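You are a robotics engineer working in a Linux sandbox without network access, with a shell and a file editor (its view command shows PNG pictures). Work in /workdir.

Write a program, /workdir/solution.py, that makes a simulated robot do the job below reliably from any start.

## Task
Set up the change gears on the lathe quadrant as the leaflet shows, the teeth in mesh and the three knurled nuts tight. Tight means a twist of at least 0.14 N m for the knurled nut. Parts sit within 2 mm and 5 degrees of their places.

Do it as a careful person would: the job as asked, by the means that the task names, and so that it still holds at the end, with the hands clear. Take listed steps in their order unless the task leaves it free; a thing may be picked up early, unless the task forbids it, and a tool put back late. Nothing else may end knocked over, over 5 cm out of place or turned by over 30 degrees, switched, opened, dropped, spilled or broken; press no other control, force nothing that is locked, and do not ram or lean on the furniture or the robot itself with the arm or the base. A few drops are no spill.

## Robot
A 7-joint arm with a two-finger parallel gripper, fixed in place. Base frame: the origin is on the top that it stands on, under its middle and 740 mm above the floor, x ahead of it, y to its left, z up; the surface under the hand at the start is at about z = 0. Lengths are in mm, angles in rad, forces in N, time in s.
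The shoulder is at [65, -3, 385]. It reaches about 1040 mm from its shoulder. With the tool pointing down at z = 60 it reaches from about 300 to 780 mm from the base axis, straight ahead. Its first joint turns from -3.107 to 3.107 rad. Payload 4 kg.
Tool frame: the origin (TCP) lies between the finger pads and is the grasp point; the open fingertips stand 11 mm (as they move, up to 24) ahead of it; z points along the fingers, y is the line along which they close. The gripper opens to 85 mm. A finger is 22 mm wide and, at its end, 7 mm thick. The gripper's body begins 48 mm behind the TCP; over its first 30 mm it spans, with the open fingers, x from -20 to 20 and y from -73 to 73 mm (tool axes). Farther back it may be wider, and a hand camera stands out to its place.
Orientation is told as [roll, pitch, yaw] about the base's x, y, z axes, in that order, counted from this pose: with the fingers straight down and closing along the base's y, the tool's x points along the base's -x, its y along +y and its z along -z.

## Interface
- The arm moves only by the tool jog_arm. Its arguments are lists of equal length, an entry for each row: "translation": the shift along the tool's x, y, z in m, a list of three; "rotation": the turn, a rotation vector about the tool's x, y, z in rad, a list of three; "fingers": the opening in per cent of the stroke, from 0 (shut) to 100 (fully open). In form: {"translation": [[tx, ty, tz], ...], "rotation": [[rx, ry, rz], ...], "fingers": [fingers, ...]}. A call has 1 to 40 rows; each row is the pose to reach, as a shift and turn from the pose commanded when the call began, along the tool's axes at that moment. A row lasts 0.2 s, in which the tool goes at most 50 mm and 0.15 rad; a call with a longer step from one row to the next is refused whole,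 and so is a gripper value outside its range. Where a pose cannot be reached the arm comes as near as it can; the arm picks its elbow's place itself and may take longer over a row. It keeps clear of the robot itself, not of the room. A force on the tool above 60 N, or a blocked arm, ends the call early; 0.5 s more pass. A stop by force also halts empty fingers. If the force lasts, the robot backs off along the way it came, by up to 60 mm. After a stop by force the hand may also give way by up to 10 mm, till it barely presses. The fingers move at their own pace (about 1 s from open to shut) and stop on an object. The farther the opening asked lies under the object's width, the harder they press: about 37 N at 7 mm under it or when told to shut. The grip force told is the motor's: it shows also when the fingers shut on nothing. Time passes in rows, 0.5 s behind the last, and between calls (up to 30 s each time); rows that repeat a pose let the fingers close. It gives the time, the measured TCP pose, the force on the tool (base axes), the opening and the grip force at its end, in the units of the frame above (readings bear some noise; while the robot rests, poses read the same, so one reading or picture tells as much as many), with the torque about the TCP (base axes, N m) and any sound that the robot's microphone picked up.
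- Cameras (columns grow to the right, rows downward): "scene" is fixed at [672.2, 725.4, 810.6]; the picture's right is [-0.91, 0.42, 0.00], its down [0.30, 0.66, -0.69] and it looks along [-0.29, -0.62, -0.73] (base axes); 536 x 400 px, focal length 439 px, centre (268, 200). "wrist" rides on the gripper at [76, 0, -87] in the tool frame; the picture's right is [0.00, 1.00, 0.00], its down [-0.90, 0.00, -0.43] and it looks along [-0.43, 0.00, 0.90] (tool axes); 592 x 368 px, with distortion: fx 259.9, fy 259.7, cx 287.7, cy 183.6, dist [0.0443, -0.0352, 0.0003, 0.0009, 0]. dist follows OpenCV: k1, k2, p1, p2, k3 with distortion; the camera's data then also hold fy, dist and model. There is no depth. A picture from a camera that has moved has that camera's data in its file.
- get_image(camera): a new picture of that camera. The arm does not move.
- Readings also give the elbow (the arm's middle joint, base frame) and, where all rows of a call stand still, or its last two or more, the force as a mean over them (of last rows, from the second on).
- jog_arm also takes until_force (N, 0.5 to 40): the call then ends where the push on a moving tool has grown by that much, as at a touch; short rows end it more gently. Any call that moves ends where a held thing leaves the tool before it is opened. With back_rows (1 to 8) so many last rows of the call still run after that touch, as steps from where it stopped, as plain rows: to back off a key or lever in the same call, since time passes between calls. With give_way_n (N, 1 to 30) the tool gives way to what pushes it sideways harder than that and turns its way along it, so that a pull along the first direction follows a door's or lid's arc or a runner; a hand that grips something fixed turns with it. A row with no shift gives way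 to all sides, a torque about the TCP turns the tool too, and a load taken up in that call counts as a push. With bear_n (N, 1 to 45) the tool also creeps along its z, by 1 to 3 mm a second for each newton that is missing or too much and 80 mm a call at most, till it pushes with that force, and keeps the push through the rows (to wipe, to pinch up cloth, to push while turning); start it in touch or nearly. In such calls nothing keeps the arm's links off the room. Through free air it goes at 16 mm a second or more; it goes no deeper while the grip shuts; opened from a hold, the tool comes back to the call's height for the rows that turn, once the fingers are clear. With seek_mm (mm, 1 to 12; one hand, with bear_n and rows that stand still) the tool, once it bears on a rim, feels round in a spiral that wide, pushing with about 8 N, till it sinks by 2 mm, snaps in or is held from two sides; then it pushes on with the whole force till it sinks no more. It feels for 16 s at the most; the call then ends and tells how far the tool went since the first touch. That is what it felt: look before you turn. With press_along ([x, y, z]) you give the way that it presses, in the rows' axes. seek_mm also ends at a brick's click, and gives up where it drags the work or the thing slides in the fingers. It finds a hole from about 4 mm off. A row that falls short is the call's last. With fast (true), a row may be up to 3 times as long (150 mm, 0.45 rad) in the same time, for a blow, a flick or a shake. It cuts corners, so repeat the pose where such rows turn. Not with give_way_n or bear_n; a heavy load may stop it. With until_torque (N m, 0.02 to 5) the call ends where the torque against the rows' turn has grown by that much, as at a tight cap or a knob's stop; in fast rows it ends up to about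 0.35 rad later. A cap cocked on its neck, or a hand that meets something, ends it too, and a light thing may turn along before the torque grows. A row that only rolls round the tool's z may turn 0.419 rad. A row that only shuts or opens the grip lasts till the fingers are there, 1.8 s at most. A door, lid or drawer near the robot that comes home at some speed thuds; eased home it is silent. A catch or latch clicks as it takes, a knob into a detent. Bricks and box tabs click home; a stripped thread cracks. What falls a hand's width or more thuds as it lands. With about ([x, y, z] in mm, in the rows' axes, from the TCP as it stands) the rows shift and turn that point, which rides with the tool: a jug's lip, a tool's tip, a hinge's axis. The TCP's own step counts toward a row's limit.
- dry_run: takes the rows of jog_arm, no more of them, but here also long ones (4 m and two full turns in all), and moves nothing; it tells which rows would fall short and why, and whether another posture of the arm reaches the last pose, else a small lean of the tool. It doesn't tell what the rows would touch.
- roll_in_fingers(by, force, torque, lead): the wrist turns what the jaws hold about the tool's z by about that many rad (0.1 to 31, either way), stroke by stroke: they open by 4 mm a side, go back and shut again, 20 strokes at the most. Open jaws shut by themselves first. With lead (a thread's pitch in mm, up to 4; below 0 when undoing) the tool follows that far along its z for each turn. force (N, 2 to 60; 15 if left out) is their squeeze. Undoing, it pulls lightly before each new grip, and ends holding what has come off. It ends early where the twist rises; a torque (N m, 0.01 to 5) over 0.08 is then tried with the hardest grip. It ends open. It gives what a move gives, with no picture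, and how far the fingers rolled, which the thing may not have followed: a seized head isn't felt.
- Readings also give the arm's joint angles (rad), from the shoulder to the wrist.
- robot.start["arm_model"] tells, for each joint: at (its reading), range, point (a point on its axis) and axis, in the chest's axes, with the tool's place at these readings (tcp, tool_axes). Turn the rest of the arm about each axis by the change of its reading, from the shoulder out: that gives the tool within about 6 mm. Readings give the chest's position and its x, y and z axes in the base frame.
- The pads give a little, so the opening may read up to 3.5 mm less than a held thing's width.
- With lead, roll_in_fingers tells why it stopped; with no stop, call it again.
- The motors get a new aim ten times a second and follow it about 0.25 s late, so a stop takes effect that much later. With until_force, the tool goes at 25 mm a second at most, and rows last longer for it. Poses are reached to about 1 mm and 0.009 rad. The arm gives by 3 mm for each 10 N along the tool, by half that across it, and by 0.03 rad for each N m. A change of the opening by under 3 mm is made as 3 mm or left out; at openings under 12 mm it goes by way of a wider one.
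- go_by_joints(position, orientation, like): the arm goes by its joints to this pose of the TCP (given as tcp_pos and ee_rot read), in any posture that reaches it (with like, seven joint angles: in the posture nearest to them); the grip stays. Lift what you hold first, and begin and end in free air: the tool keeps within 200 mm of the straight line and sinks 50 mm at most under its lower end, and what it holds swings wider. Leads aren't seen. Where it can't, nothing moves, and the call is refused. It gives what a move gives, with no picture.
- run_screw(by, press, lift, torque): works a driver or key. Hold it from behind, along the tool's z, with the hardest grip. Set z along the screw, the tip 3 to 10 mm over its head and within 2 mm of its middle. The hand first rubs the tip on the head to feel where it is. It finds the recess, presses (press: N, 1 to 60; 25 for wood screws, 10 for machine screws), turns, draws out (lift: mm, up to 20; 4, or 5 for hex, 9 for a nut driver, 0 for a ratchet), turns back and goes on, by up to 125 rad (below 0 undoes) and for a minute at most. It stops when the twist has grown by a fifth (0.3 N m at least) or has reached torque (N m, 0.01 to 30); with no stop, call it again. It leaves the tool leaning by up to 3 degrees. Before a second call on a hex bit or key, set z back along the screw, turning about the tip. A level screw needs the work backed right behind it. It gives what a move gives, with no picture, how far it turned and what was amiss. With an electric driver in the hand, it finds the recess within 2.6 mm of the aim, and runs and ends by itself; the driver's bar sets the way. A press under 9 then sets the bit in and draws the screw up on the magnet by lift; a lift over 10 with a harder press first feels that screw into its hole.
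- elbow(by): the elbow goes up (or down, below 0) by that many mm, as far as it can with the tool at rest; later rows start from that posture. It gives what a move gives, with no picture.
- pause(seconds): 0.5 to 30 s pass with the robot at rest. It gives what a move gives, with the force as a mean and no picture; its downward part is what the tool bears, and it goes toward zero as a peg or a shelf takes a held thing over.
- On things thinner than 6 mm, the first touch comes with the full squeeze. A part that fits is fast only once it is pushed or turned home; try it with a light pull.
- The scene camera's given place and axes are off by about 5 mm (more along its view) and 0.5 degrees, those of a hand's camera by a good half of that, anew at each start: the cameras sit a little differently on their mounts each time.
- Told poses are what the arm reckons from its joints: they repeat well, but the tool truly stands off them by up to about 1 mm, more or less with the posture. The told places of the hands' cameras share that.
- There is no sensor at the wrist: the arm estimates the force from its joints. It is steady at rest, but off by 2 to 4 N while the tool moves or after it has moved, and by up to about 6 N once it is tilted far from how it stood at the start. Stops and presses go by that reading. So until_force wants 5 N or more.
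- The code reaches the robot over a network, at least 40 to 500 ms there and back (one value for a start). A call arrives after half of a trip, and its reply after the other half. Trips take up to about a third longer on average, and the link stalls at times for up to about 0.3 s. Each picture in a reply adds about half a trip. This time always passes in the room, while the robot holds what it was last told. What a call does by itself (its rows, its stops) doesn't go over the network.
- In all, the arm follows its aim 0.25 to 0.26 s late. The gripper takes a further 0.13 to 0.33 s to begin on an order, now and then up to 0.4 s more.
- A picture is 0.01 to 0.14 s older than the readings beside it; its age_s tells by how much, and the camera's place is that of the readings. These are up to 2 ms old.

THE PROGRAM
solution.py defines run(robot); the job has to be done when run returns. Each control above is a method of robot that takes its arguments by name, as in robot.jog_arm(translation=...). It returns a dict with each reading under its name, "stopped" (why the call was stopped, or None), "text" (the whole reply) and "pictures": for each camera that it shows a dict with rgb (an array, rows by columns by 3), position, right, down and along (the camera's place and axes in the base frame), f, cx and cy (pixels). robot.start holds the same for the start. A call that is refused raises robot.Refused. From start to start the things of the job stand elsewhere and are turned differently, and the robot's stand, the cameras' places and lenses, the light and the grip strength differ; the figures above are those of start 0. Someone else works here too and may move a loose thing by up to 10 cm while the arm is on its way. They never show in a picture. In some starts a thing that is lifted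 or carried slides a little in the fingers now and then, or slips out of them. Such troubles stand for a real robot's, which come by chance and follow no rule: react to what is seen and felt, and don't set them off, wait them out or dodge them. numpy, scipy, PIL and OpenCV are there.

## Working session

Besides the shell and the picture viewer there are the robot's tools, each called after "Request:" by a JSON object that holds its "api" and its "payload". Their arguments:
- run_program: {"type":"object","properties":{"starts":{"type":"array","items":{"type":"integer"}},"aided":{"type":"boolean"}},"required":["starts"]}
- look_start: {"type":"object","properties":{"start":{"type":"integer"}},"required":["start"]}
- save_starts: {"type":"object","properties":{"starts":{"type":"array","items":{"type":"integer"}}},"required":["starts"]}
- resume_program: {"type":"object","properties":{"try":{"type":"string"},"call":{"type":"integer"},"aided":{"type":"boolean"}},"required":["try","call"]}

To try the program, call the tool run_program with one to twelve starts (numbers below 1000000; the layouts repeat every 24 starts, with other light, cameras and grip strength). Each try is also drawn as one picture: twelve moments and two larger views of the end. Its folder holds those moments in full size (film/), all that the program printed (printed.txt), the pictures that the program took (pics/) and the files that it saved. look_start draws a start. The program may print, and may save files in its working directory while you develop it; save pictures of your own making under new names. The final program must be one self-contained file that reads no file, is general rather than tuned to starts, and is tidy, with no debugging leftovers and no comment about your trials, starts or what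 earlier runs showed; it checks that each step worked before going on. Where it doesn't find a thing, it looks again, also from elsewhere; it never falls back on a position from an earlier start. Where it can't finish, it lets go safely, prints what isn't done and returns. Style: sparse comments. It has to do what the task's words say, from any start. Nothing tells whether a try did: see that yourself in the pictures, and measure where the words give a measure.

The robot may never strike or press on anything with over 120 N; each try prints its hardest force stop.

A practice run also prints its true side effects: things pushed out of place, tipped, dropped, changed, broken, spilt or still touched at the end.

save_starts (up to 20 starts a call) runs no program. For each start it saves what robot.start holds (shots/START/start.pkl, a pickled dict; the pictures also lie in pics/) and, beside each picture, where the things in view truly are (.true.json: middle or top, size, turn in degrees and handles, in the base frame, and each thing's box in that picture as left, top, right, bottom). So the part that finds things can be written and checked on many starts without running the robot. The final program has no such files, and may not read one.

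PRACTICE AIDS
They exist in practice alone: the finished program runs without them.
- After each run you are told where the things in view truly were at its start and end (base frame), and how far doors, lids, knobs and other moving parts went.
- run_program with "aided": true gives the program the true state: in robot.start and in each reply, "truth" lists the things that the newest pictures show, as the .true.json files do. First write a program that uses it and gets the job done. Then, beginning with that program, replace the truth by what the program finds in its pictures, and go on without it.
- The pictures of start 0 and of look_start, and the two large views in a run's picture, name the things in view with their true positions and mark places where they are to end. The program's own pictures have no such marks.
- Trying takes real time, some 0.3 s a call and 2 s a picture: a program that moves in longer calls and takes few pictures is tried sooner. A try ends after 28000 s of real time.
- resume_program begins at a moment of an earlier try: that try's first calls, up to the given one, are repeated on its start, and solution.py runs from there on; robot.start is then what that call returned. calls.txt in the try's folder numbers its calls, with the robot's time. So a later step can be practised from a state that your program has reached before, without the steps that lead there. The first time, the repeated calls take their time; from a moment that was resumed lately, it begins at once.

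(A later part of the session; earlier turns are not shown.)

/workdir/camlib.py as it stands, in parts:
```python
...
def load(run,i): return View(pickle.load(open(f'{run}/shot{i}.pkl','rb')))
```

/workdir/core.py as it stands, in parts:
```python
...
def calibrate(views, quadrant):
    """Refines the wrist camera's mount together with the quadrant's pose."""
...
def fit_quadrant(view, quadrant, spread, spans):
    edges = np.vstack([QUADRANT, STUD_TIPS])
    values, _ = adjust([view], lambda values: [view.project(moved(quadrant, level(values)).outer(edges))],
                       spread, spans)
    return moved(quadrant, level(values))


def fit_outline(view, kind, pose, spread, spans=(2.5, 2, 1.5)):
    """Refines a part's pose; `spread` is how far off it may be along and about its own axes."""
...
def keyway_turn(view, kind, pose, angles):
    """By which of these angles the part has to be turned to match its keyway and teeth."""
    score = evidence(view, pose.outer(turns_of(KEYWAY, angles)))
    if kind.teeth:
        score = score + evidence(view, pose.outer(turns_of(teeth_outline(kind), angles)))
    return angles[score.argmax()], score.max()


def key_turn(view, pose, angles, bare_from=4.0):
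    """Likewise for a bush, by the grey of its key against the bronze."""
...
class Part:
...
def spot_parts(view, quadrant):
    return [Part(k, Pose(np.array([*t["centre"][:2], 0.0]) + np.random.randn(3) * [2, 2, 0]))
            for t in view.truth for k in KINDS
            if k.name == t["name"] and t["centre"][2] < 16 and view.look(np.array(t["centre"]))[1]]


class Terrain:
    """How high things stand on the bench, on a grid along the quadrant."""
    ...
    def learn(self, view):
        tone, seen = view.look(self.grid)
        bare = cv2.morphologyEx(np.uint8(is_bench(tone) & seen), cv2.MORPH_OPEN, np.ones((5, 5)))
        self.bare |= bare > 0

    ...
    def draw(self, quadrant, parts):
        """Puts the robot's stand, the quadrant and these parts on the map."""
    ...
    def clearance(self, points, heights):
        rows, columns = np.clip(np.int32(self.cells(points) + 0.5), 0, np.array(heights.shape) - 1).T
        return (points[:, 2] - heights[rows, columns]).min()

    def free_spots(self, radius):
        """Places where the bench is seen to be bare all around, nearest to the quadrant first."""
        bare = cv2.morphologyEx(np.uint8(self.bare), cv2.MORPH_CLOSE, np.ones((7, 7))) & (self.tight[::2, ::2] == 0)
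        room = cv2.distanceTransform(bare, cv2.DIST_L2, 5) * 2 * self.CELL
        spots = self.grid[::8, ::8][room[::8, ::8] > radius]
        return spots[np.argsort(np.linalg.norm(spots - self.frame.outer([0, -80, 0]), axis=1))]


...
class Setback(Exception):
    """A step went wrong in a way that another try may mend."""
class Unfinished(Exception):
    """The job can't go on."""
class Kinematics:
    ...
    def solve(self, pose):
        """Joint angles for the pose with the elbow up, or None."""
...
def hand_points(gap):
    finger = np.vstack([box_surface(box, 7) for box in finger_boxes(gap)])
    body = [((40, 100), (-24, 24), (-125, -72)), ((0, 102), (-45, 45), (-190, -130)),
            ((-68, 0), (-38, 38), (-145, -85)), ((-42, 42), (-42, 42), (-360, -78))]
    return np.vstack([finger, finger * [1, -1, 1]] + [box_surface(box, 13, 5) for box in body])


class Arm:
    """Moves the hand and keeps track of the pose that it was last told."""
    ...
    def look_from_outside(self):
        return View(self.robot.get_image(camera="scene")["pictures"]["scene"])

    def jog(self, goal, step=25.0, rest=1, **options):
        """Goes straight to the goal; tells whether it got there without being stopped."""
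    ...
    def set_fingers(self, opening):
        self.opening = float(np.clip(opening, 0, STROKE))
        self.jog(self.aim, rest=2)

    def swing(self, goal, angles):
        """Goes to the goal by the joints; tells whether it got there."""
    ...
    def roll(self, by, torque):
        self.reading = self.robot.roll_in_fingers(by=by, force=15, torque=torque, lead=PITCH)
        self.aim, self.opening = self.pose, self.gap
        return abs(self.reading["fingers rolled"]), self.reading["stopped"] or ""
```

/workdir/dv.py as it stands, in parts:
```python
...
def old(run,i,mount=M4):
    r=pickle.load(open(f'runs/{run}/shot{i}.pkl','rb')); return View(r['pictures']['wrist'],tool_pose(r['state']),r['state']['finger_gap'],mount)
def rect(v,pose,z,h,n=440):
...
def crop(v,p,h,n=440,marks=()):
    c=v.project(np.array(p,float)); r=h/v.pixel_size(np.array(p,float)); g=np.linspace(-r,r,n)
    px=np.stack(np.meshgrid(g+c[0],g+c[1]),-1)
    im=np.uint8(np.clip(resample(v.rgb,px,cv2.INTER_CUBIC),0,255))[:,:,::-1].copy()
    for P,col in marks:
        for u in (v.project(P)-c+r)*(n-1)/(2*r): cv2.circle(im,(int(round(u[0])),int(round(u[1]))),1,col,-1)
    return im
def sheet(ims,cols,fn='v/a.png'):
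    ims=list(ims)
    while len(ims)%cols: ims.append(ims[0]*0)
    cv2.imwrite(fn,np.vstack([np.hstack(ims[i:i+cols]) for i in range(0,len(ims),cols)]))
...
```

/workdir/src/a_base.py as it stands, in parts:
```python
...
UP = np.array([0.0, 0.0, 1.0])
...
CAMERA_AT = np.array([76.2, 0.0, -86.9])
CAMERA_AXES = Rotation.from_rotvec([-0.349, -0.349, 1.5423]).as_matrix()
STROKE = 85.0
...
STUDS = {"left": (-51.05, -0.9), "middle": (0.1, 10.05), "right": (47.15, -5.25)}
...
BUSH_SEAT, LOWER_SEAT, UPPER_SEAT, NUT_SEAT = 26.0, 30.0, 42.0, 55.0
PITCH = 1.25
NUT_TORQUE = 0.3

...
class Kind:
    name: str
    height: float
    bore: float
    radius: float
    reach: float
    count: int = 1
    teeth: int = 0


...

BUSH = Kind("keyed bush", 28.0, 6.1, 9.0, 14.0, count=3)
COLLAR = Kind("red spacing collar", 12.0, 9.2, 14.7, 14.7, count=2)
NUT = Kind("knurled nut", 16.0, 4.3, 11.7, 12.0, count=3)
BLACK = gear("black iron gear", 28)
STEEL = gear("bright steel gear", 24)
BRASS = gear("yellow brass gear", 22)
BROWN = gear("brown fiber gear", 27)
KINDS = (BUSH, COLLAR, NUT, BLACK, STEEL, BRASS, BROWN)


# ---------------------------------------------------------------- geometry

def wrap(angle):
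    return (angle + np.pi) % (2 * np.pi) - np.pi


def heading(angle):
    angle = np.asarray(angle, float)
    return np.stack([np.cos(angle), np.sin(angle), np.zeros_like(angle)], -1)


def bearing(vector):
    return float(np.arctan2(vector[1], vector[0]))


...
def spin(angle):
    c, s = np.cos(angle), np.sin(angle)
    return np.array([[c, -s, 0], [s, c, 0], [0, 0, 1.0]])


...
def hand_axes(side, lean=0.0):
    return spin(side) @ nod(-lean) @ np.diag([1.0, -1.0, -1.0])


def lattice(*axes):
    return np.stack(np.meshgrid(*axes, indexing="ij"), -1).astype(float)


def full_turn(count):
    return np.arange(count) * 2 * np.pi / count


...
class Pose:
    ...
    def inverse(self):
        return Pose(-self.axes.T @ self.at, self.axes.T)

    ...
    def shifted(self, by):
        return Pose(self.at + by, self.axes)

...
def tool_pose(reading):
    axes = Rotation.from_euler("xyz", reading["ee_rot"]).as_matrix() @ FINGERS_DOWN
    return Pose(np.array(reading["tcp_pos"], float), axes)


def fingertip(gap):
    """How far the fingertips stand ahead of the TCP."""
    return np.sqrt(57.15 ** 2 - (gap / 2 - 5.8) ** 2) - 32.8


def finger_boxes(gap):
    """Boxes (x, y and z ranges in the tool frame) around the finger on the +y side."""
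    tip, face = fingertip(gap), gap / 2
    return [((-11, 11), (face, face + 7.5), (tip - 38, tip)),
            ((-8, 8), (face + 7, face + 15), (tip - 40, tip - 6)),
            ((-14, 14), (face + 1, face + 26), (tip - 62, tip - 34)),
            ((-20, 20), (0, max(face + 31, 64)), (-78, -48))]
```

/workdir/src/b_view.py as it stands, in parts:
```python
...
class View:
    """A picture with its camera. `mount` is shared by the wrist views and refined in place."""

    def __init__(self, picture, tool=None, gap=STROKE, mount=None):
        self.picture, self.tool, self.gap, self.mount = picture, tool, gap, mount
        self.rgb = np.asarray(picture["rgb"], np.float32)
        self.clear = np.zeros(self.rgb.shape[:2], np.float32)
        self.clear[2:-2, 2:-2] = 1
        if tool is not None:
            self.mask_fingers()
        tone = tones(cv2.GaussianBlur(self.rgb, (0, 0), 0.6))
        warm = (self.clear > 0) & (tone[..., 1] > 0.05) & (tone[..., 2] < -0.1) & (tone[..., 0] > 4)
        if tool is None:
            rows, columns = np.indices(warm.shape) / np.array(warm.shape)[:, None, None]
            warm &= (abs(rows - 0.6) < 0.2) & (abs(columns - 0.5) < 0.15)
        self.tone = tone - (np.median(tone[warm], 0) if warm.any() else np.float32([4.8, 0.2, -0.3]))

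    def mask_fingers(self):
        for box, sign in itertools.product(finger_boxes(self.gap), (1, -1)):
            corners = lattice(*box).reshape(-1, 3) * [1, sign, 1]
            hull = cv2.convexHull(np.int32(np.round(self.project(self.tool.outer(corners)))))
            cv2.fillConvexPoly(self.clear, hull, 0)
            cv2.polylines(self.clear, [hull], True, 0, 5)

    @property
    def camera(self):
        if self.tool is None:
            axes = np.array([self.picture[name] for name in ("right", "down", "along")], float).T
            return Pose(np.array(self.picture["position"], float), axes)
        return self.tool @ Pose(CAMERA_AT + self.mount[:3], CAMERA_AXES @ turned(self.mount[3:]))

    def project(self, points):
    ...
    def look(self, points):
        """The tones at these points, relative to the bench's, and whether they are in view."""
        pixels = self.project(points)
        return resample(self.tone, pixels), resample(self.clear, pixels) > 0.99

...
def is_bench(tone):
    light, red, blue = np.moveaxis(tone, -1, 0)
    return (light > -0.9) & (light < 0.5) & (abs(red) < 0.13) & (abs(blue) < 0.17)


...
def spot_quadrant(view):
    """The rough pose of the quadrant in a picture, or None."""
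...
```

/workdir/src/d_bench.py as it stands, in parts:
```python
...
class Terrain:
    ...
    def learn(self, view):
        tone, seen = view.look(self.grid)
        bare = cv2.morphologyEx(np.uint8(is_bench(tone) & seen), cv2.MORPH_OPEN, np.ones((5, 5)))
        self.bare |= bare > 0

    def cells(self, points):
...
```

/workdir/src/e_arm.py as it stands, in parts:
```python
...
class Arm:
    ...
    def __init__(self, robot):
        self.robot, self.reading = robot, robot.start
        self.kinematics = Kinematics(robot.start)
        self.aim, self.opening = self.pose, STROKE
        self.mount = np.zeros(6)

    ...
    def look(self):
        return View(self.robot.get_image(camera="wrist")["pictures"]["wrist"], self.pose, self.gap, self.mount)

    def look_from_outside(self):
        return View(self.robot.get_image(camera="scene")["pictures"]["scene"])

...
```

```bash
cd /workdir; python - <<'E'
s=open('/workdir/src/b_view.py').read()
s=s.replace("""    return (light > -0.9) & (light < 0.5) & (abs(red) < 0.13) & (abs(blue) < 0.17)
""","""    return (light > -0.9) & (light < 0.45) & (abs(red) < 0.1) & (blue > -0.15) & (blue - red < 0.16)
""")
s=s.replace('''    def mask_fingers(self):
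        for box, sign in itertools.product(finger_boxes(self.gap), (1, -1)):
            corners = lattice(*box).reshape(-1, 3) * [1, sign, 1]
            hull = cv2.convexHull(np.int32(np.round(self.project(self.tool.outer(corners)))))
            cv2.fillConvexPoly(self.clear, hull, 0)
            cv2.polylines(self.clear, [hull], True, 0, 5)
''','''    def mask(self, points, margin=2):
        hull = cv2.convexHull(np.int32(np.round(self.project(points))))
        cv2.fillConvexPoly(self.clear, hull, 0)
        cv2.polylines(self.clear, [hull], True, 0, margin)
''')
s=s.replace('''        if tool is not None:
            self.mask_fingers()
''','''        if tool is not None:
            for box, sign in itertools.product(finger_boxes(gap), (1, -1)):
                self.mask(tool.outer(lattice(*box).reshape(-1, 3) * [1, sign, 1]), 2 if mount.any() else 15)
''')
open('/workdir/src/b_view.py','w').write(s)
s=open('/workdir/src/a_base.py').read()
s=s.replace('''    reach: float
    count: int = 1
''','''    reach: float
    grip_height: float = 1.5
''').replace('14.0, count=3)','14.0, grip_height=12.0)').replace('14.7, count=2)','14.7)').replace('12.0, count=3)','12.0, grip_height=3.0)')
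s=s.replace('''BRASS, BROWN)
''','''BRASS, BROWN)

STEPS = ([(BUSH, stud, BUSH_SEAT) for stud in STUDS]
         + [(BLACK, "middle", LOWER_SEAT), (STEEL, "left", LOWER_SEAT), (COLLAR, "right", LOWER_SEAT),
            (BRASS, "middle", UPPER_SEAT), (BROWN, "right", UPPER_SEAT), (COLLAR, "left", UPPER_SEAT)]
         + [(NUT, stud, NUT_SEAT) for stud in STUDS])
''')
s=s.replace("NUT_TORQUE = 0.3","NUT_TORQUE = 0.25\nABOVE_STUDS = 80.0\nKEY_PLAY = 0.05")
open('/workdir/src/a_base.py','w').write(s)
E
cat > src/f_job.py <<'E'


# ---------------------------------------------------------------- planning

def part_points(part):
    kind, ray = part.kind, heading(full_turn(24))
    return part.pose.outer(np.vstack([kind.reach * ray, kind.bore * ray, kind.reach * ray + 4 * UP,
                                      kind.radius * ray + kind.height * UP]))


def grasp_pose(part, side, lean=0.0):
    """The hand's pose with the pads' lowest corner at the part's grip height."""
    axes, tip = hand_axes(side, lean), fingertip(2 * part.kind.radius)
    at = part.pose.at - axes @ [-11 * np.clip(lean / 0.7, -1, 1), 0, tip]
    at[2] = part.pose.at[2] + part.kind.grip_height - (axes @ [-11 * np.sign(lean), 0, tip])[2]
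    return Pose(at, axes)


def grip_sides(kind):
    """Angles from the key at which the pads sit well, the smallest first."""
    if kind.teeth:
        angles = wrap(full_turn(kind.teeth) + np.pi / kind.teeth - np.pi / 2)
    else:
        angles = wrap(full_turn(36))
    if kind is BUSH:
        angles = angles[abs(np.sin(angles)) < 0.7]
    return sorted(angles, key=abs)


def meshing_yaw(kind, at, near, other):
    """The yaw nearest to `near` at which a gear's teeth fall into the other gear's gaps."""
    line = bearing(at - other.pose.at)
    phase = other.kind.teeth * (other.pose.yaw - line) + kind.teeth * (near - line - np.pi)
    return near + wrap(np.pi - phase) / kind.teeth


@dataclass
class Approach:
    """A way straight down to a pose, and up again."""
    pose: Pose
    hover: float
    opening: float

    @property
    def above(self):
        return self.pose.shifted(self.hover * UP)


class Planner:
    """Finds poses that the arm can reach without touching anything."""

    def __init__(self, kinematics, terrain):
        self.kinematics, self.terrain = kinematics, terrain

    def room(self, pose, gap, held=None):
        """How far the hand and what it holds stay above a safe height for travel."""
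        points = hand_points(round(gap))
        if held is not None:
            points = np.vstack([points, part_points(held)])
        return self.terrain.clearance(pose.outer(points), self.terrain.roomy)

    def approach(self, pose, held, spare):
        width = 2 * held.kind.radius
        gaps = round(width), round(min(width + spare, STROKE))

        def touches(lift):
            return any(self.terrain.clearance(pose.outer(hand_points(gap)) + lift * UP, self.terrain.tight) < 0.5
                       for gap in gaps)

        if touches(0) or self.kinematics.solve(pose) is None:
            return None
        for hover in (42, 58, 75, 100, 140):
            above = pose.shifted(hover * UP)
            if all(self.room(above, gap, held) > 0 for gap in gaps):
                if self.kinematics.solve(above) is not None and not any(map(touches, range(15, hover, 15))):
                    return Approach(pose, hover, gaps[1])
        return None

    def grasp(self, part, side, lean=0.0):
        pose = grasp_pose(part, side, lean)
        held = Part(part.kind, pose.inverse() @ part.pose)
        return self.approach(pose, held, 16) or self.approach(pose, held, 8), held

    def direct_grasp(self, part, goal):
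        """An upright grasp with which the part can go straight onto its stud."""
        if part.kind is NUT:
            part = Part(NUT, Pose(part.pose.at, spin(self.kinematics.azimuth(part.pose.at))))
        for offset in grip_sides(part.kind):
            if abs(offset) > 1.0 and part.kind is not NUT:
                break
            approach, held = self.grasp(part, part.pose.yaw + offset)
            if part.kind is NUT:
                if approach:
                    return approach
            elif approach and all(self.approach(goal @ Pose(np.zeros(3), spin(turn)) @ held.pose.inverse(), held, 9)
                                  for turn in (-0.15, 0.15)):
                return approach
        return None

    def staging_grasp(self, part, goal):
        """Any grasp with which the part can be moved to a better place."""
        azimuth = self.kinematics.azimuth(part.pose.at)
        sides = grip_sides(part.kind) + list(full_turn(36) * (part.kind is BUSH))
        leans = np.radians([0, 12, -12, 24, -24, 35, -35, 43, 50, 56, 62])
        choices = [(abs(lean) + 0.1 * abs(wrap(part.pose.yaw + offset - azimuth))
                    + 2 * (part.kind is BUSH and abs(np.sin(offset)) > 0.7), part.pose.yaw + offset, lean)
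                   for offset in set(sides) for lean in leans]
        for _, side, lean in sorted(choices):
            approach, held = self.grasp(part, side, lean)
            if approach and self.put_down(held, goal):
                return approach
        return None

    def put_down(self, held, goal):
        """A way to stand the held part on a free spot from which it can be fitted."""
        upright_side = (Pose(np.zeros(3)) @ held.pose.inverse()).yaw
        for radius in (70, 50):
            for spot in self.terrain.free_spots(radius)[:60]:
                azimuth = self.kinematics.azimuth(spot)
                for turn in (0, 0.5, -0.5, 1.2, -1.2, 2.4, -2.4):
                    part = Part(held.kind, Pose(spot, spin(azimuth + turn - upright_side)))
                    approach = self.approach(part.pose @ held.pose.inverse(), held, 12)
                    if approach and self.direct_grasp(part, goal):
                        return approach
        return None

    def vantages(self, target, height, gap):
        """Poses from which the wrist camera looks down on the target, the best first."""
        azimuth = self.kinematics.azimuth(target)
        slants = [np.zeros(3)] + [far * heading(azimuth + angle) for far in (35, 75) for angle in full_turn(8)]
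        choices = itertools.product(slants, (0, 40, 90, 160), (0.44, 0.25, 0.7, 0.9),
                                    (0, 0.7, -0.7, 1.5, -1.5, 2.5, -2.5))
        for slant, rise, lean, turn in sorted(choices, key=lambda choice: (
                np.linalg.norm(choice[0]) * 1.5 + choice[1] + 60 * abs(choice[2] - 0.44) + 12 * abs(choice[3]))):
            axes, eye = hand_axes(azimuth + turn, lean), target + slant + (height + rise) * UP
            right, down, along = (target - eye) @ axes @ CAMERA_AXES
            pose = Pose(eye - axes @ CAMERA_AT, axes)
            if (np.hypot(right, down) < 0.45 * along and self.kinematics.solve(pose) is not None
                    and self.room(pose, gap) > 0):
                yield pose


# ---------------------------------------------------------------- the job

class Job:
    def __init__(self, robot):
        self.arm = Arm(robot)
        self.quadrant = self.terrain = self.planner = None
        self.key_heading = 0.0
        self.loose, self.rejected, self.fitted, self.keys = [], [], {}, {}
        self.held = None

    # ------------------------------------------------------------ getting about

    def redraw(self, without=None):
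        parts = [part for part in self.loose if part is not without]
        self.terrain.draw(self.quadrant, parts + list(self.fitted.values()))

    def travel(self, goal):
        for _ in range(3):
            route = self.arm.route(goal, lambda pose: self.planner.room(pose, self.arm.gap, self.held))
            arrived = route and all(self.arm.swing(*waypoint) for waypoint in route)
            self.check_hold()
            if arrived:
                return
            self.arm.rise(40)
        raise Setback("found no way there")

    def check_hold(self):
        if self.held is not None and abs(self.arm.gap - 2 * self.held.kind.radius) > 4:
            kind, self.held = self.held.kind, None
            raise Setback(f"the {kind.name} isn't in the fingers")

    def look_at(self, target, height, skip=0):
        """A picture from above the target, which also updates the map; None if it can't be had."""
        if self.arm.gap < 70:
            self.arm.set_fingers(STROKE)
        pose = next(itertools.islice(self.planner.vantages(target, height, STROKE), skip, None), None)
        if pose is None:
            return None
        self.travel(pose)
        return self.take_in(self.arm.look())

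    def take_in(self, view):
        self.terrain.learn(view)
        found = [part for part in spot_parts(view, self.quadrant)
                 if not any(other.kind is part.kind and np.linalg.norm(other.pose.at - part.pose.at) < 12
                            for other in self.rejected)]
        kept = [part for part in self.loose
                if not view.look(part.pose.outer((part.kind.reach + 8) * heading(full_turn(12))))[1].all()
                and not any(np.linalg.norm(other.pose.at - part.pose.at) < 22 for other in found)]
        self.loose = found + kept
        self.redraw()
        return view

    # ------------------------------------------------------------ finding things

    def adopt(self, quadrant):
        self.quadrant, self.terrain = quadrant, Terrain(quadrant)
        self.planner = Planner(self.arm.kinematics, self.terrain)
        self.redraw()

    def find_quadrant(self):
        outside = self.arm.look_from_outside()
        rough = spot_quadrant(outside)
        shoulder = self.arm.kinematics.shoulder * [1, 1, 0]
        start = self.arm.kinematics.azimuth(self.arm.pose.at)
        places = [] if rough is None else [rough.at]
        for place in places + [shoulder + 480 * heading(start + turn) for turn in (0, 0.7, -0.7, 1.4, -1.4)]:
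            pose = Pose(place + 440 * UP, hand_axes(self.arm.kinematics.azimuth(place), 0.44))
            pose = pose.shifted(-pose.axes @ CAMERA_AT)
            lowest = min(self.arm.pose.at[2] - 30, 285)
            route = self.arm.route(pose, lambda tool: tool.at[2] - lowest)
            if route and all(self.arm.swing(*waypoint) for waypoint in route):
                view = self.arm.look()
                quadrant = spot_quadrant(view)
                if quadrant is not None:
                    self.adopt(fit_quadrant(view, quadrant, [5, 5, 0.08], (4, 3, 2, 2)))
                    self.take_in(outside)
                    self.take_in(view)
                    return
        raise Unfinished("the quadrant wasn't found")

    def survey(self, places, height):
        for x, y in places:
            self.look_at(self.quadrant.outer([x, y, 0]), height)

    def calibrate_camera(self):
        azimuth = self.arm.kinematics.azimuth(self.quadrant.at)
        for height in (105, 130, 90):
            views = []
            for side in azimuth + np.array([-1.5, 0, 1.5]):
                self.travel(Pose(self.quadrant.at - 12 * heading(side) + height * UP, hand_axes(side)))
                views.append(self.arm.look())
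            quadrant, fit = calibrate(views, self.quadrant)
            if fit > 0.5:
                self.quadrant = quadrant
                self.key_heading = quadrant.yaw + np.pi * (np.cos(quadrant.yaw - azimuth) < 0)
                return
            self.arm.mount[:] = 0
        raise Unfinished("the quadrant couldn't be measured")

    def remeasure(self, view, part, span):
        """Updates the part's pose from the picture; tells whether it is there."""
        pose, match, clarity = measure(view, part.kind, part.pose.at, span)
        if match < 0.36 or clarity < 0.15:
            return False
        part.pose, part.score = pose, 2.0
        return True

    def find(self, kind):
        """A loose part of this kind, measured from close by."""
        for wider in range(3):
            if wider:
                self.rejected = []
                self.take_in(self.arm.look_from_outside())
                self.survey([(-260, 40), (-200, -170), (60, -150), (340, -120), (340, 130), (40, 110)],
                            250 + 50 * wider)
            for _ in range(6):
                likely = [part for part in self.loose if part.kind is kind]
                if not likely:
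                    break
                part = max(likely, key=lambda part: part.score - np.linalg.norm(part.pose.at - self.quadrant.at) / 2000)
                view = self.look_at(part.pose.at, 175, skip=wider)
                near = [other for other in self.loose if other.kind is kind
                        and np.linalg.norm(other.pose.at - part.pose.at) < 25]
                self.loose = [other for other in self.loose if other not in near]
                part = near[0] if near else part
                if view is not None and self.remeasure(view, part, 14):
                    self.loose.append(part)
                    return part
                self.rejected.append(part)
        raise Unfinished(f"no {kind.name} was found")

    # ------------------------------------------------------------ handling

    def pick(self, part, goal):
        """Takes the part up; tells whether it is held fit for its stud."""
        self.redraw(without=part)
        approach = self.planner.direct_grasp(part, goal)
        direct = approach is not None
        approach = approach or self.planner.staging_grasp(part, goal)
        if approach is None:
            self.loose.remove(part)
            self.rejected.append(part)
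            raise Setback(f"the {part.kind.name} can't be reached")
        self.travel(approach.above)
        view, planned = self.arm.look(), part.pose
        pose, match, clarity = measure(view, part.kind, planned.at, 7)
        if match < 0.3 or np.linalg.norm(pose.at - planned.at) > 3.5:
            self.take_in(view)
            raise Setback(f"the {part.kind.name} isn't where it was")
        sure = part.kind is not NUT and clarity > 0.2 and abs(wrap(pose.yaw - planned.yaw)) < 0.2
        part.pose = pose if sure else Pose(pose.at, planned.axes)
        grasp = part.pose @ planned.inverse() @ approach.pose
        self.arm.opening = approach.opening
        self.arm.jog(grasp.shifted(approach.hover * UP), rest=2)
        if not self.arm.jog(grasp, step=5, until_force=9) and self.arm.pose.at[2] > grasp.at[2] + 2.5:
            raise Setback(f"the fingers met something above the {part.kind.name}")
        self.arm.set_fingers(0)
        self.held = Part(part.kind, self.arm.pose.inverse() @ part.pose)
        self.held.pose.at[1] -= self.held.pose.outer(part.kind.height / 2 * UP)[1]
        self.check_hold()
        self.loose.remove(part)
        self.arm.rise(approach.hover, step=12)
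        self.check_hold()
        return direct

    def release(self, spare, hover):
        opening, self.held = 2 * self.held.kind.radius + spare, None
        self.arm.set_fingers(opening)
        self.arm.rise(hover, step=15)

    def check_grip(self, view):
        """Measures how the part sits in the fingers."""
        self.held.pose = view.tool.inverse() @ fit_in_hand(view, self.held.kind, view.tool @ self.held.pose)

    def put_down(self, goal):
        approach = self.planner.put_down(self.held, goal)
        if approach is None:
            raise Unfinished(f"there is no place to put the {self.held.kind.name} down")
        place = approach.pose @ self.held.pose
        self.travel(approach.above)
        self.check_grip(self.arm.look())
        self.arm.jog(approach.pose.shifted(-1.5 * UP), step=4, until_force=7)
        self.check_hold()
        self.loose.append(Part(self.held.kind, place, 3.0))
        self.release(12, approach.hover)

    def held_height(self):
        return (self.arm.pose @ self.held.pose).at[2]

    def bring(self, at, z, yaw, **options):
        """Moves the held part upright to this place."""
        there = self.arm.jog(Pose(np.append(at[:2], z), spin(yaw)) @ self.held.pose.inverse(), **options)
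        self.check_hold()
        return there

    def slide_down(self, at, z, yaw, keyed):
        """Lowers the held part to z, feeling for the way where it catches; returns its yaw."""
        for turn in (0, 0.08, -0.08, 0.16, -0.16, 0.25, -0.25) if keyed else (0, 0):
            if turn:
                self.bring(at, self.held_height() + 2, yaw + turn, step=2, rest=0)
            self.bring(at, z - 2, yaw + turn, step=3, until_force=12)
            if self.held_height() > 53 and self.held_height() > z + 1.5 and not turn:
                self.arm.jog(self.arm.aim, rest=2, bear_n=10, seek_mm=2)
                self.check_hold()
                at = (self.arm.pose @ self.held.pose).at
                self.bring(at, z - 2, yaw, step=3, until_force=12)
            if self.held_height() < z + 1.5:
                return at, yaw + turn
        self.bring(at, ABOVE_STUDS, yaw, step=6)
        raise Setback(f"the {self.held.kind.name} doesn't go onto its stud")

    def goal(self, step, quadrant=None):
        kind, stud, seat = step
        at = (quadrant or self.quadrant).outer([*STUDS[stud], seat])
        yaw = self.key_heading if kind in (BUSH, NUT) else self.keys[stud]
        if kind is BROWN:
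            yaw = meshing_yaw(BROWN, at, yaw, self.fitted["middle", UPPER_SEAT])
        if kind is NUT and self.held is not None:
            yaw = self.arm.kinematics.azimuth(at) - self.held.pose.inverse().yaw
        return Pose(at, spin(yaw))

    def insert(self, step):
        kind, stud, seat = step
        goal = self.goal(step)
        self.travel(goal.shifted((ABOVE_STUDS - seat) * UP) @ self.held.pose.inverse())
        view = self.arm.look()
        self.check_grip(view)
        view.mask(view.tool.outer(part_points(self.held)), 6)
        goal = self.goal(step, fit_quadrant(view, self.quadrant, [0.7, 0.7, 0.003], (3, 2, 1.5)))
        at, yaw = goal.at, goal.yaw
        self.bring(at, 70, yaw, step=5)
        if kind is NUT:
            at, yaw = self.slide_down(at, 61.5, yaw, keyed=False)
            self.tighten()
        else:
            if seat == LOWER_SEAT and stud != "middle":
                at, yaw = self.slide_down(at, UPPER_SEAT + 4.5, yaw, keyed=True)
                yaw = self.turn_into_mesh(at, yaw, stud)
            at, yaw = self.slide_down(at, seat, yaw, keyed=kind is not BUSH)
            self.bring(at, seat, yaw, rest=0)
            self.keys[stud] = yaw
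            self.release(9, ABOVE_STUDS + 8 - seat - kind.grip_height)
        self.fitted[stud, seat] = Part(kind, Pose(goal.at, spin(yaw)))
        self.redraw()

    def turn_into_mesh(self, at, yaw, stud):
        """Turns the bush by the held part, so that the gear it is to carry will meet the middle one's gaps."""
        middle = self.fitted["middle", LOWER_SEAT]
        if stud == "left":
            wanted = meshing_yaw(STEEL, at, yaw, middle)
        else:
            wanted = meshing_yaw(BROWN, at, yaw, Part(BRASS, Pose(middle.pose.at, spin(self.keys["middle"]))))
        for angle in (wanted + KEY_PLAY * np.sign(wanted - yaw), wanted):
            self.bring(at, UPPER_SEAT + 3, angle)
        return wanted

    def tighten(self):
        self.held, rolled = None, 0.0
        while rolled < 60:
            turn, why = self.arm.roll(25, NUT_TORQUE)
            rolled += turn
            if "twist" in why:
                break
        self.arm.rise(30, step=15)

    def inspect(self, step):
        """Looks whether the step's part sits in its place, and how the keys stand."""
        pose = Pose(self.quadrant.at - 14 * heading(self.key_heading) + 104 * UP, hand_axes(self.key_heading))
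        self.arm.opening = STROKE
        self.arm.jog(pose, rest=2)
        view = self.arm.look()
        quadrant = fit_quadrant(view, self.quadrant, [0.7, 0.7, 0.003], (3, 2, 1.5))
        for stud in STUDS:
            seats = [seat for place, seat in self.fitted if place == stud]
            if not seats or max(seats) == NUT_SEAT:
                continue
            part = self.fitted[stud, max(seats)]
            pose = Pose(quadrant.outer([*STUDS[stud], max(seats)]), part.pose.axes)
            angles = np.radians(np.arange(-30, 30.1, 0.5))
            if part.kind is not BUSH:
                pose = Pose(pose.at, pose.axes @ spin(keyway_turn(view, part.kind, pose, angles)[0]))
                part.pose = Pose(part.pose.at, pose.axes)
            if max(seats) < UPPER_SEAT:
                turn, clarity = key_turn(view, Pose(pose.at * [1, 1, 0] + BUSH_SEAT * UP, pose.axes), angles,
                                         4.0 if part.kind is BUSH else 16.0)
                print("   key", stud, np.degrees([wrap(pose.yaw - self.key_heading), turn]).round(1), round(clarity, 2))
                self.keys[stud] = pose.yaw + (turn if part.kind is BUSH else np.clip(turn, -KEY_PLAY, KEY_PLAY))
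                if part.kind is BUSH:
                    part.pose = Pose(part.pose.at, spin(self.keys[stud]))

    def fit_part(self, step):
        for _ in range(8):
            try:
                goal = self.goal(step)
                if not self.pick(self.find(step[0]), goal):
                    self.put_down(goal)
                    continue
                self.insert(step)
                self.inspect(step)
                return
            except Setback as setback:
                print(f"{setback}; trying again")
                if self.held is not None:
                    self.put_down(self.goal(step))
                else:
                    self.arm.set_fingers(max(self.arm.gap, 2 * step[0].radius + 12))
                    self.arm.rise(max(0, 110 - self.arm.pose.at[2]))
        raise Unfinished(f"the {step[0].name} wouldn't go on")

    def run(self):
        self.find_quadrant()
        self.survey([(-230, 30), (300, 30)], 440)
        self.calibrate_camera()
        for step in STEPS:
            self.fit_part(step)
        self.arm.rise(80)


def run(robot):
    Job(robot).run()
E
cat >> src/c_fit.py <<'E'


def fit_in_hand(view, kind, expected):
    """The pose of a held part, which may have slid or swung between the pads."""
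    pose, match = fit_outline(view, kind, expected, [1, 1, 0.1, 0.003, 0.003, 0.05], (3, 2, 1.5))
    free, match2 = fit_outline(view, kind, expected, [4, 4, 4, 0.15, 0.15, 0.1], (4, 3, 2, 1.5))
    if kind is BUSH:
        turn, clarity = key_turn(view, pose, np.radians(np.arange(-40, 41)))
        pose = Pose(pose.at, pose.axes @ spin(turn))
    for p, m in ((pose, match), (free, match2)):
        d = expected.inverse() @ p
        print("   in hand", d.at.round(2), np.degrees(Rotation.from_matrix(d.axes).as_rotvec()).round(1), round(m, 2))
    return pose
E
cat > src/z_debug.py <<'E'


# ---- debug
import pickle, time, inspect as _inspect
np.set_printoptions(precision=2, suppress=True, linewidth=200)
LOG = []
_t0 = time.time()


def _wrap(cls, name, after):
    inner = getattr(cls, name)

    def outer(self, *a, **k):
        result = inner(self, *a, **k)
        after(self, result, *a, **k)
        return result
    setattr(cls, name, outer)


class Spy:
    def __init__(self, robot):
        self.robot, self.start, self.Refused, self.n, self.last = robot, robot.start, robot.Refused, 0, robot.start

    def __getattr__(self, name):
        def call(**k):
            try:
                r = getattr(self.robot, name)(**k)
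            except self.Refused as e:
                print('   REFUSED', name, e)
                raise
            self.n += 1
            self.last = r
            if name != 'get_image':
                ex = [l[:110] for l in r['text'].split('\n') if l.split(':')[0] not in ('t', 'tcp_pos', 'ee_rot', 'force', 'wrist_torque', 'finger_gap', 'finger_force', 'joint angles', 'elbow', 'chest position', 'chest axes', 'mean force') and 'joints allow' not in l and not l.startswith('truth')]
                who = '<'.join(f.function for f in _inspect.stack()[2:6] if f.function not in ('outer', '<genexpr>', 'run', 'fit_part'))
                print(f"  #{self.n} {r['t']:.0f}s {name[:4]} {who} {np.array(r['tcp_pos'])} f{np.array(r['force'])} g{r['finger_gap']}", *ex)
            return r
        return call


def _looked(arm, view):
    view.truth = arm.robot.last.get('truth', [])
    job = JOB[0]
    stack = [f.function for f in _inspect.stack()[2:7]]
    pic = {k: v for k, v in view.picture.items() if k != 'rgb'}
    LOG.append(dict(n=arm.robot.n, pic=pic, png=cv2.imencode('.png', view.picture['rgb'])[1], tool=None if view.tool is None else (view.tool.at, view.tool.axes), gap=view.gap,
                    mount=arm.mount.copy(), truth=view.truth, stack=stack, quadrant=None if job.quadrant is None else (job.quadrant.at, job.quadrant.axes),
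                    held=None if job.held is None else (job.held.kind.name, job.held.pose.at.copy(), job.held.pose.axes.copy()),
                    fitted={k: (p.kind.name, p.pose.at, p.pose.axes) for k, p in job.fitted.items()}, keys=dict(job.keys), step=getattr(job, 'now', None)))
    with open('views.pkl', 'ab') as f:
        pickle.dump(LOG.pop(), f)


_wrap(Arm, 'look', _looked)
_wrap(Arm, 'look_from_outside', _looked)
_wrap(Job, 'calibrate_camera', lambda job, _: print('CALIB', job.quadrant.at, np.degrees(job.quadrant.yaw), job.arm.mount[:3], job.arm.mount[3:] * 1000))
_fit = Job.fit_part


def _fit_part(job, step):
    job.now = (step[0].name, *step[1:])
    print('STEP', job.now, round(time.time() - _t0))
    _fit(job, step)


Job.fit_part = _fit_part
_measure = measure


def measure(view, kind, guess, span):
    r = _measure(view, kind, guess, span)
    near = [t for t in getattr(view, 'truth', []) if t['name'] == kind.name and np.hypot(*(np.array(t['centre'][:2]) - guess[:2])) < 20]
    print('   measure', kind.name, r[0].at, round(np.degrees(r[0].yaw), 1), round(r[1], 2), round(r[2], 2),
          *[(r[0].at[:2] - t['centre'][:2], round(np.degrees(wrap(r[0].yaw - np.radians(t['yaw']))), 1)) for t in near])
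    return r


JOB = []


def run(robot):
    JOB.append(Job(Spy(robot)))
    exec(HOOK, globals())
    JOB[0].run()


E
cat > build.sh <<'E'
#!/bin/sh
# build.sh [hookfile] : dev build ; build.sh final : clean build
cd /workdir; cat src/[a-y]_*.py > core.py
if [ "$1" = final ]; then cp core.py solution.py; exit; fi
cat core.py src/z_debug.py > solution.py
echo "HOOK = r'''" >> solution.py; [ -n "$1" ] && cat "$1" >> solution.py; echo "'''" >> solution.py
E
cat > fake.py <<'E'
# offline stand-in for planning checks: plans every pick of every layout with true places
from dv import *
import json,time,sys
Q=pickle.load(open('Q.pkl','rb'))
for s in map(int,sys.argv[1:]) if sys.argv[1:] else range(24):
    k=s if s in Q else s+24
    d=pickle.load(open(f'shots/{k}/start.pkl','rb')); q=Pose(Q[k][0],spin(Q[k][1])); T=json.load(open(f'shots/{k}/pics/000_scene.true.json'))['things']
    kin=Kinematics(d); ter=Terrain(q); pl=Planner(kin,ter); ter.learn(View(d['pictures']['scene']))
    parts=[Part(kk,Pose(np.array([*t['centre'][:2],0.]),spin(np.radians(t['yaw'])))) for t in T for kk in KINDS if kk.name==t['name']]
    K=q.yaw+np.pi*(np.cos(q.yaw-kin.azimuth(q.at))<0); fitted=[]; out=[]; t0=time.time()
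    for kind,stud,seat in STEPS:
        c=[p for p in parts if p.kind is kind]
        if not c: continue
        p=c[0]; ter.draw(q,parts+fitted); v=next(pl.vantages(p.pose.at,175,85),None); parts.remove(p); ter.draw(q,parts+fitted)
        goal=Pose(q.outer([*STUDS[stud],seat]),spin(K)); a=pl.direct_grasp(p,goal); o=kind.name[:3]
        if v is None: o+='NOVIEW'
        if a: o+='' if kind is NUT else f'{np.degrees(wrap(a.pose.yaw-p.pose.yaw)):.0f}'
        else:
            a=pl.staging_grasp(p,goal); o+=f'[S{np.degrees(np.arccos(-a.pose.axes[2,2])):.0f}]' if a else f'[FAIL{q.inner(p.pose.at)[:2].round()}]'
        out.append(o); fitted.append(Part(kind,goal))
    print(s,*out,round(time.time()-t0,1))
E
sh build.sh; python fake.py
```

```text
0 key0 key[S35] key[S12] bla-6 bri-7 red-30 yel0 bro-3 red[S24] knu knu knu 0.6
1 key0 key[S24] key0 bla-6 bri-7 red0 yel0 bro[S0] red[S12] knu knu[S24] knu[S35] 0.6
2 key0 key0 key0 bla-6 bri-7 red0 yel0 bro-3 red0 knu knu knu 0.3
3 key0 key0 key0 bla-6 bri22 red[S35] yel-16 bro-30 red0 knu knu knu[S35] 0.5
4 key0 key0 key-40 bla-6 bri-7 red[S0] yel0 bro-3 red0 knu[S24] knu knu 0.4
5 key[S35] key0 key0 bla[S0] bri-7 red0 yel[S24] bro-3 red[S12] knu knu knu 0.5
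6 key[S35] key0 key20 bla-6 bri-7 red0 yel0 bro[S12] red0 knu knu knu 0.4
7 key0 key[S35] key0 bla-6 bri-7 red0 yel0 bro-30 red0 knu knu knu[S35] 0.5
8 key-10 key0 key[S12] bla-6 bri22 red[S12] yel0 bro-3 red[S24] knu knu[FAIL[ 85. -14.]] knu 0.5
9 key0 key0 key[FAIL[217. 283.]] bla-6 bri-7 red0 yel[S12] bro[S0] red0 knu[S12] knu knu[S35] 0.7
10 key0 key0 key0 bla-6 bri-7 red[S24] yel0 bro-3 red[S24] knu[S12] knu knu 0.5
11 key0 key[S24] key0 bla-6 bri-7 red0 yel33 bro-3 red0 knu knu[S12] knu[S35] 0.5
12 key0 key0 key-20 bla-6 bri-7 red[S12] yel-16 bro-3 red[S24] knu knu knu[S24] 0.5
13 key0 key0 key0 bla6 bri-7 red[S12] yel33 bro[S0] red[S12] knu knu knu 0.4
14 key0 key[S12] key[S35] bla-6 bri22 red-10 yel0 bro-30 red0 knu knu[S24] knu[S24] 0.6
15 key0 key0 key20 bla-6 bri-7 red[S43] yel-33 bro-3 red-10 knu knu knu[S12] 0.5
16 key0 key[S35] key[S50] bla-6 bri7 red-10 yel-33 bro-3 red0 knu knu knu 0.6
17 key0 key0 key20 bla-6 bri-7 red-20 yel0 bro[S0] red0 knu knu knu 0.3
18 key[S12] key-30 key0 bla-6 bri-7 red0 yel0 bro-3 red[S35] knu knu[S24] knu 0.5
19 key0 key0 key10 bla-6 bri-7 red[S0] yel0 bro[S0] red[S0] knu[S12] knu knu 0.5
20 key0 key0 key0 bla-6 bri22 red0 yel[S12] bro-3 red[S12] knu[S35] knu knu[S12] 0.6
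21 key0 key0 key[S35] bla-6 bri22 red0 yel-33 bro-3 red0 knu knu knu 0.5
22 key0 key0 key[S12] bla-6 bri-7 red[S12] yel0 bro-3 red0 knu knu knu 0.4
23 key0 key0 key[S12] bla-6 bri-7 red0 yel0 bro-3 red0 knu[S24] knu knu 0.4
```

```bash
cd /workdir; cat > t6.py <<'E'
from dv import *
import json
Q=pickle.load(open('Q.pkl','rb'))
for s in range(40):
    T=json.load(open(f'shots/{s}/pics/000_scene.true.json'))['things']
    k=s if s in Q else s+24; q=Pose(Q[k][0],spin(Q[k][1]))
    for t in T:
        if t['name'] in [k.name for k in KINDS] and (t['foot_top_z'][0]>.5 or t['tilt']): print(s,t['name'],q.inner(t['centre']),t['foot_top_z'],t['tilt'])
    if s>=24:
        T0=json.load(open(f'shots/{s-24}/pics/000_scene.true.json'))['things']; print(s,T[0]['centre'],T0[0]['centre'],T[0]['yaw'],T0[0]['yaw'])
E
python t6.py
```

```text
24 [305.0, -171.0, 14.0] [305.0, -171.0, 14.0] 86.0 86.0
25 [326.0, 656.0, 14.0] [326.0, 656.0, 14.0] 48.0 48.0
26 [649.0, 410.0, 14.0] [649.0, 410.0, 14.0] 40.0 40.0
27 [114.0, 575.0, 14.0] [114.0, 575.0, 14.0] -48.0 -48.0
28 [412.0, 311.0, 14.0] [412.0, 311.0, 14.0] -8.0 -8.0
29 [824.0, 281.0, 14.0] [824.0, 281.0, 14.0] 105.0 105.0
30 [814.0, -288.0, 14.0] [814.0, -288.0, 14.0] 68.0 68.0
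31 [717.0, 55.0, 14.0] [717.0, 55.0, 14.0] -8.0 -8.0
32 [644.0, 231.0, 14.0] [644.0, 230.0, 14.0] -173.0 -173.0
33 [566.0, 138.0, 14.0] [566.0, 138.0, 14.0] -25.0 -25.0
34 [531.0, 113.0, 14.0] [531.0, 113.0, 14.0] 159.0 159.0
35 [698.0, 325.0, 14.0] [698.0, 325.0, 14.0] 138.0 138.0
36 [341.0, 240.0, 14.0] [341.0, 240.0, 14.0] 33.0 33.0
37 [208.0, 422.0, 14.0] [208.0, 422.0, 14.0] -151.0 -151.0
38 [494.0, 556.0, 14.0] [495.0, 556.0, 14.0] 0.0 0.0
39 [594.0, 97.0, 14.0] [594.0, 97.0, 14.0] 1.0 1.0
```

```bash
cd /workdir; cat > t6.py <<'E'
from dv import *
import json
Q=pickle.load(open('Q.pkl','rb'))
ims=[]
for s in (8,32):
    T=json.load(open(f'shots/{s}/pics/000_scene.true.json'))['things']; d=pickle.load(open(f'shots/{s}/start.pkl','rb'))
    print(Q[s],[(t['name'][:5],t['centre'],t['foot_top_z']) for t in T if 'nut' in t['name']])
    ims.append(crop(View(d['pictures']['scene']),Q[s][0],170,700)); ims.append(cv2.resize(d['pictures']['wrist']['rgb'][:,112:480,::-1],(700,700)))
sheet(ims,2)
E
python t6.py
```

```text
(array([503.51, 232.24,   0.  ]), 0.024093914747910616) [('knurl', [424.0, 409.0, 8.0], [0.0, 16.0]), ('knurl', [589.0, 220.0, 8.0], [0.0, 16.0]), ('knurl', [711.0, 29.0, 8.0], [0.0, 16.0])]
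(array([461.76, 234.87,   0.  ]), 0.06805394158422277) [('knurl', [424.0, 409.0, 8.0], [0.0, 16.0]), ('knurl', [589.0, 220.0, 8.0], [0.0, 16.0]), ('knurl', [711.0, 29.0, 8.0], [0.0, 16.0]), ('brass', [80.0, 360.0, 11.0], [0.0, 21.0])]
```

View /workdir/v/a.png

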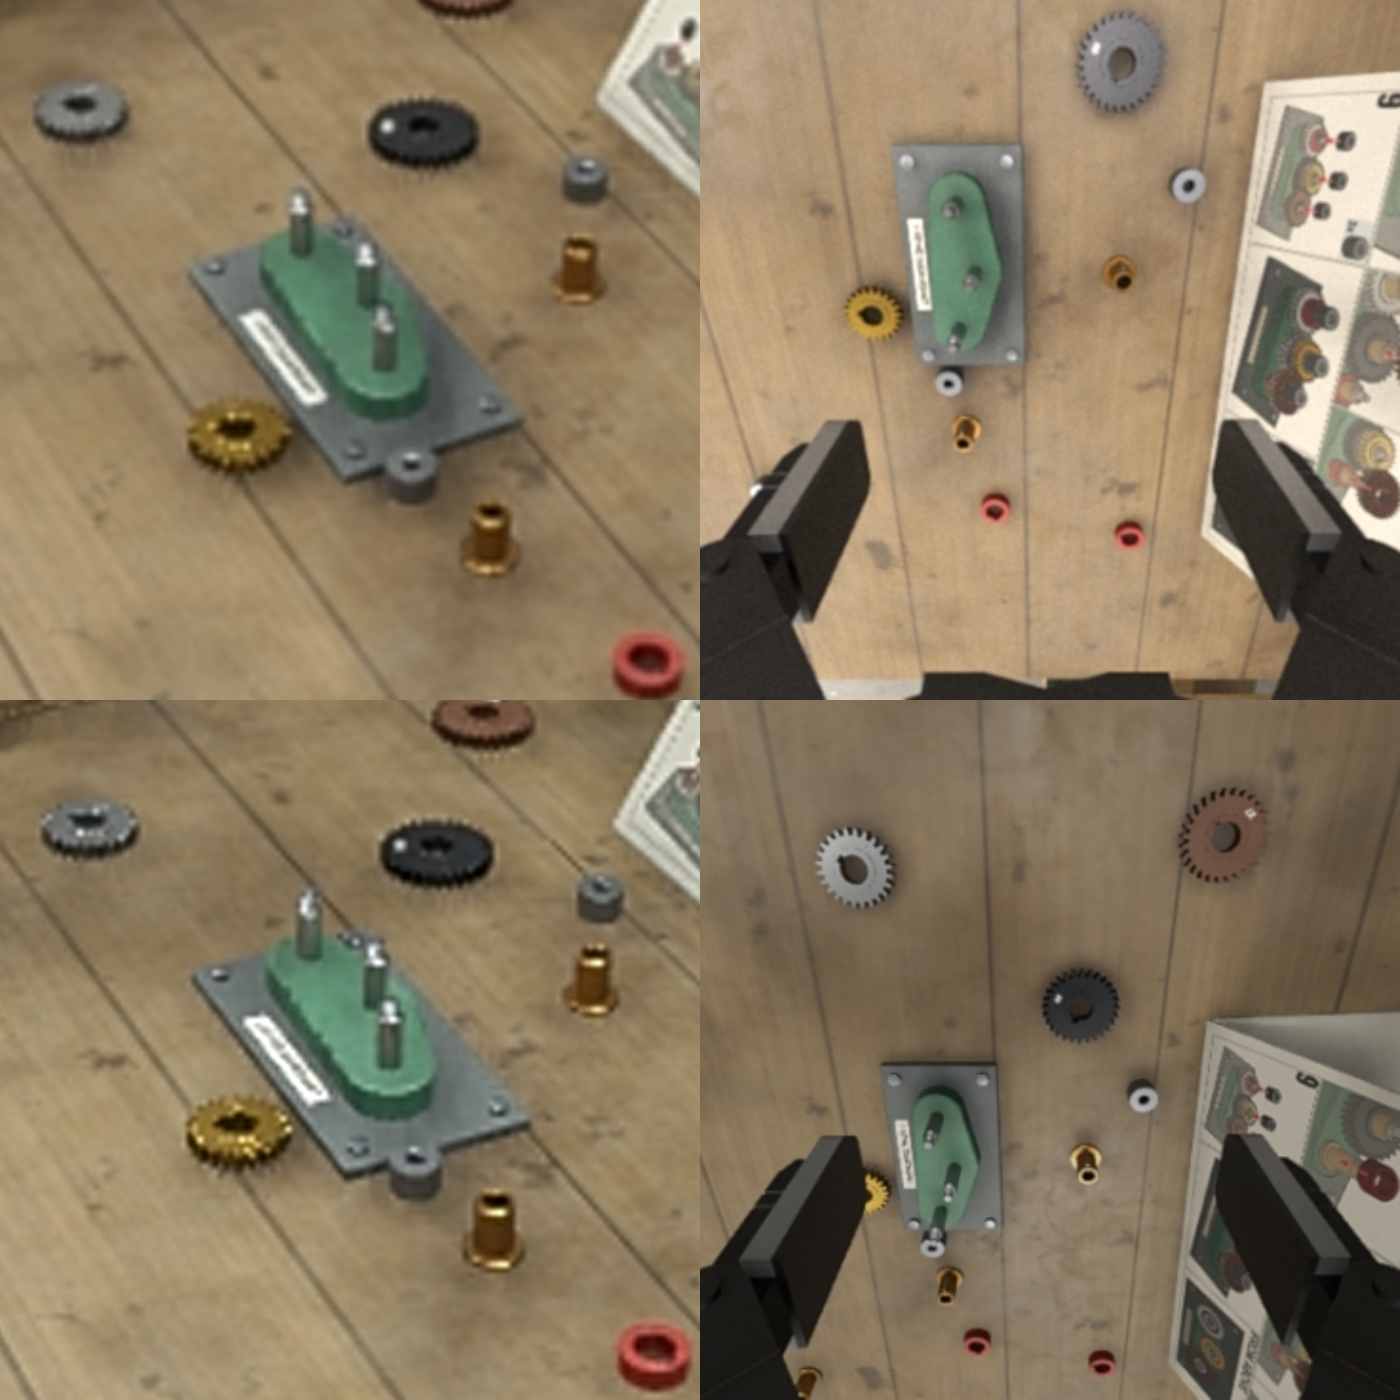

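```bash
cd /workdir; python - <<'E'
import re
def sub(f,a,b):
    s=open(f).read(); assert a in s,(f,a); open(f,'w').write(s.replace(a,b))
sub('src/b_view.py','''    """A picture with its camera. `mount` is shared by the wrist views and refined in place."""

    def __init__(self, picture, tool=None, gap=STROKE, mount=None):''','''    """A picture with its camera. `mount`, the error of the camera's place, is shared and refined in place."""

    def __init__(self, picture, mount, tool=None, gap=STROKE):''')
sub('src/b_view.py','''Pose(np.array(self.picture["position"], float), axes)''','''Pose(self.picture["position"] + self.mount, axes)''')
sub('src/e_arm.py','''self.pose, self.gap, self.mount)''','''self.mount, self.pose, self.gap)''')
sub('src/e_arm.py','''["pictures"]["scene"])''','''["pictures"]["scene"], self.outside_mount)''')
sub('src/e_arm.py','''self.mount = np.zeros(6)''','''self.mount, self.outside_mount = np.zeros(6), np.zeros(3)''')
sub('src/f_job.py','''                    self.take_in(outside)
''','''                    if rough is not None and np.linalg.norm(rough.at - self.quadrant.at) < 60:
                        outside.mount += self.quadrant.at - rough.at
                        self.take_in(outside)
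''')
sub('src/d_bench.py','''        self.bare |= bare > 0
''','''        self.bare |= (cv2.erode(bare, np.ones((5, 5))) if view.tool is None else bare) > 0
''')
sub('dv.py',"tool_pose(r['state']),r['state']['finger_gap'],mount)","mount,tool_pose(r['state']),r['state']['finger_gap'])")
sub('fake.py',"View(d['pictures']['scene'])","View(d['pictures']['scene'],np.zeros(3))")
E
cat > h_nonut.py <<'E'
def _t(self):
    self.release(9, 30)
Job.tighten = _t
E
sh build.sh h_nonut.py; python -c "import solution"
```

```text
(no output)
```

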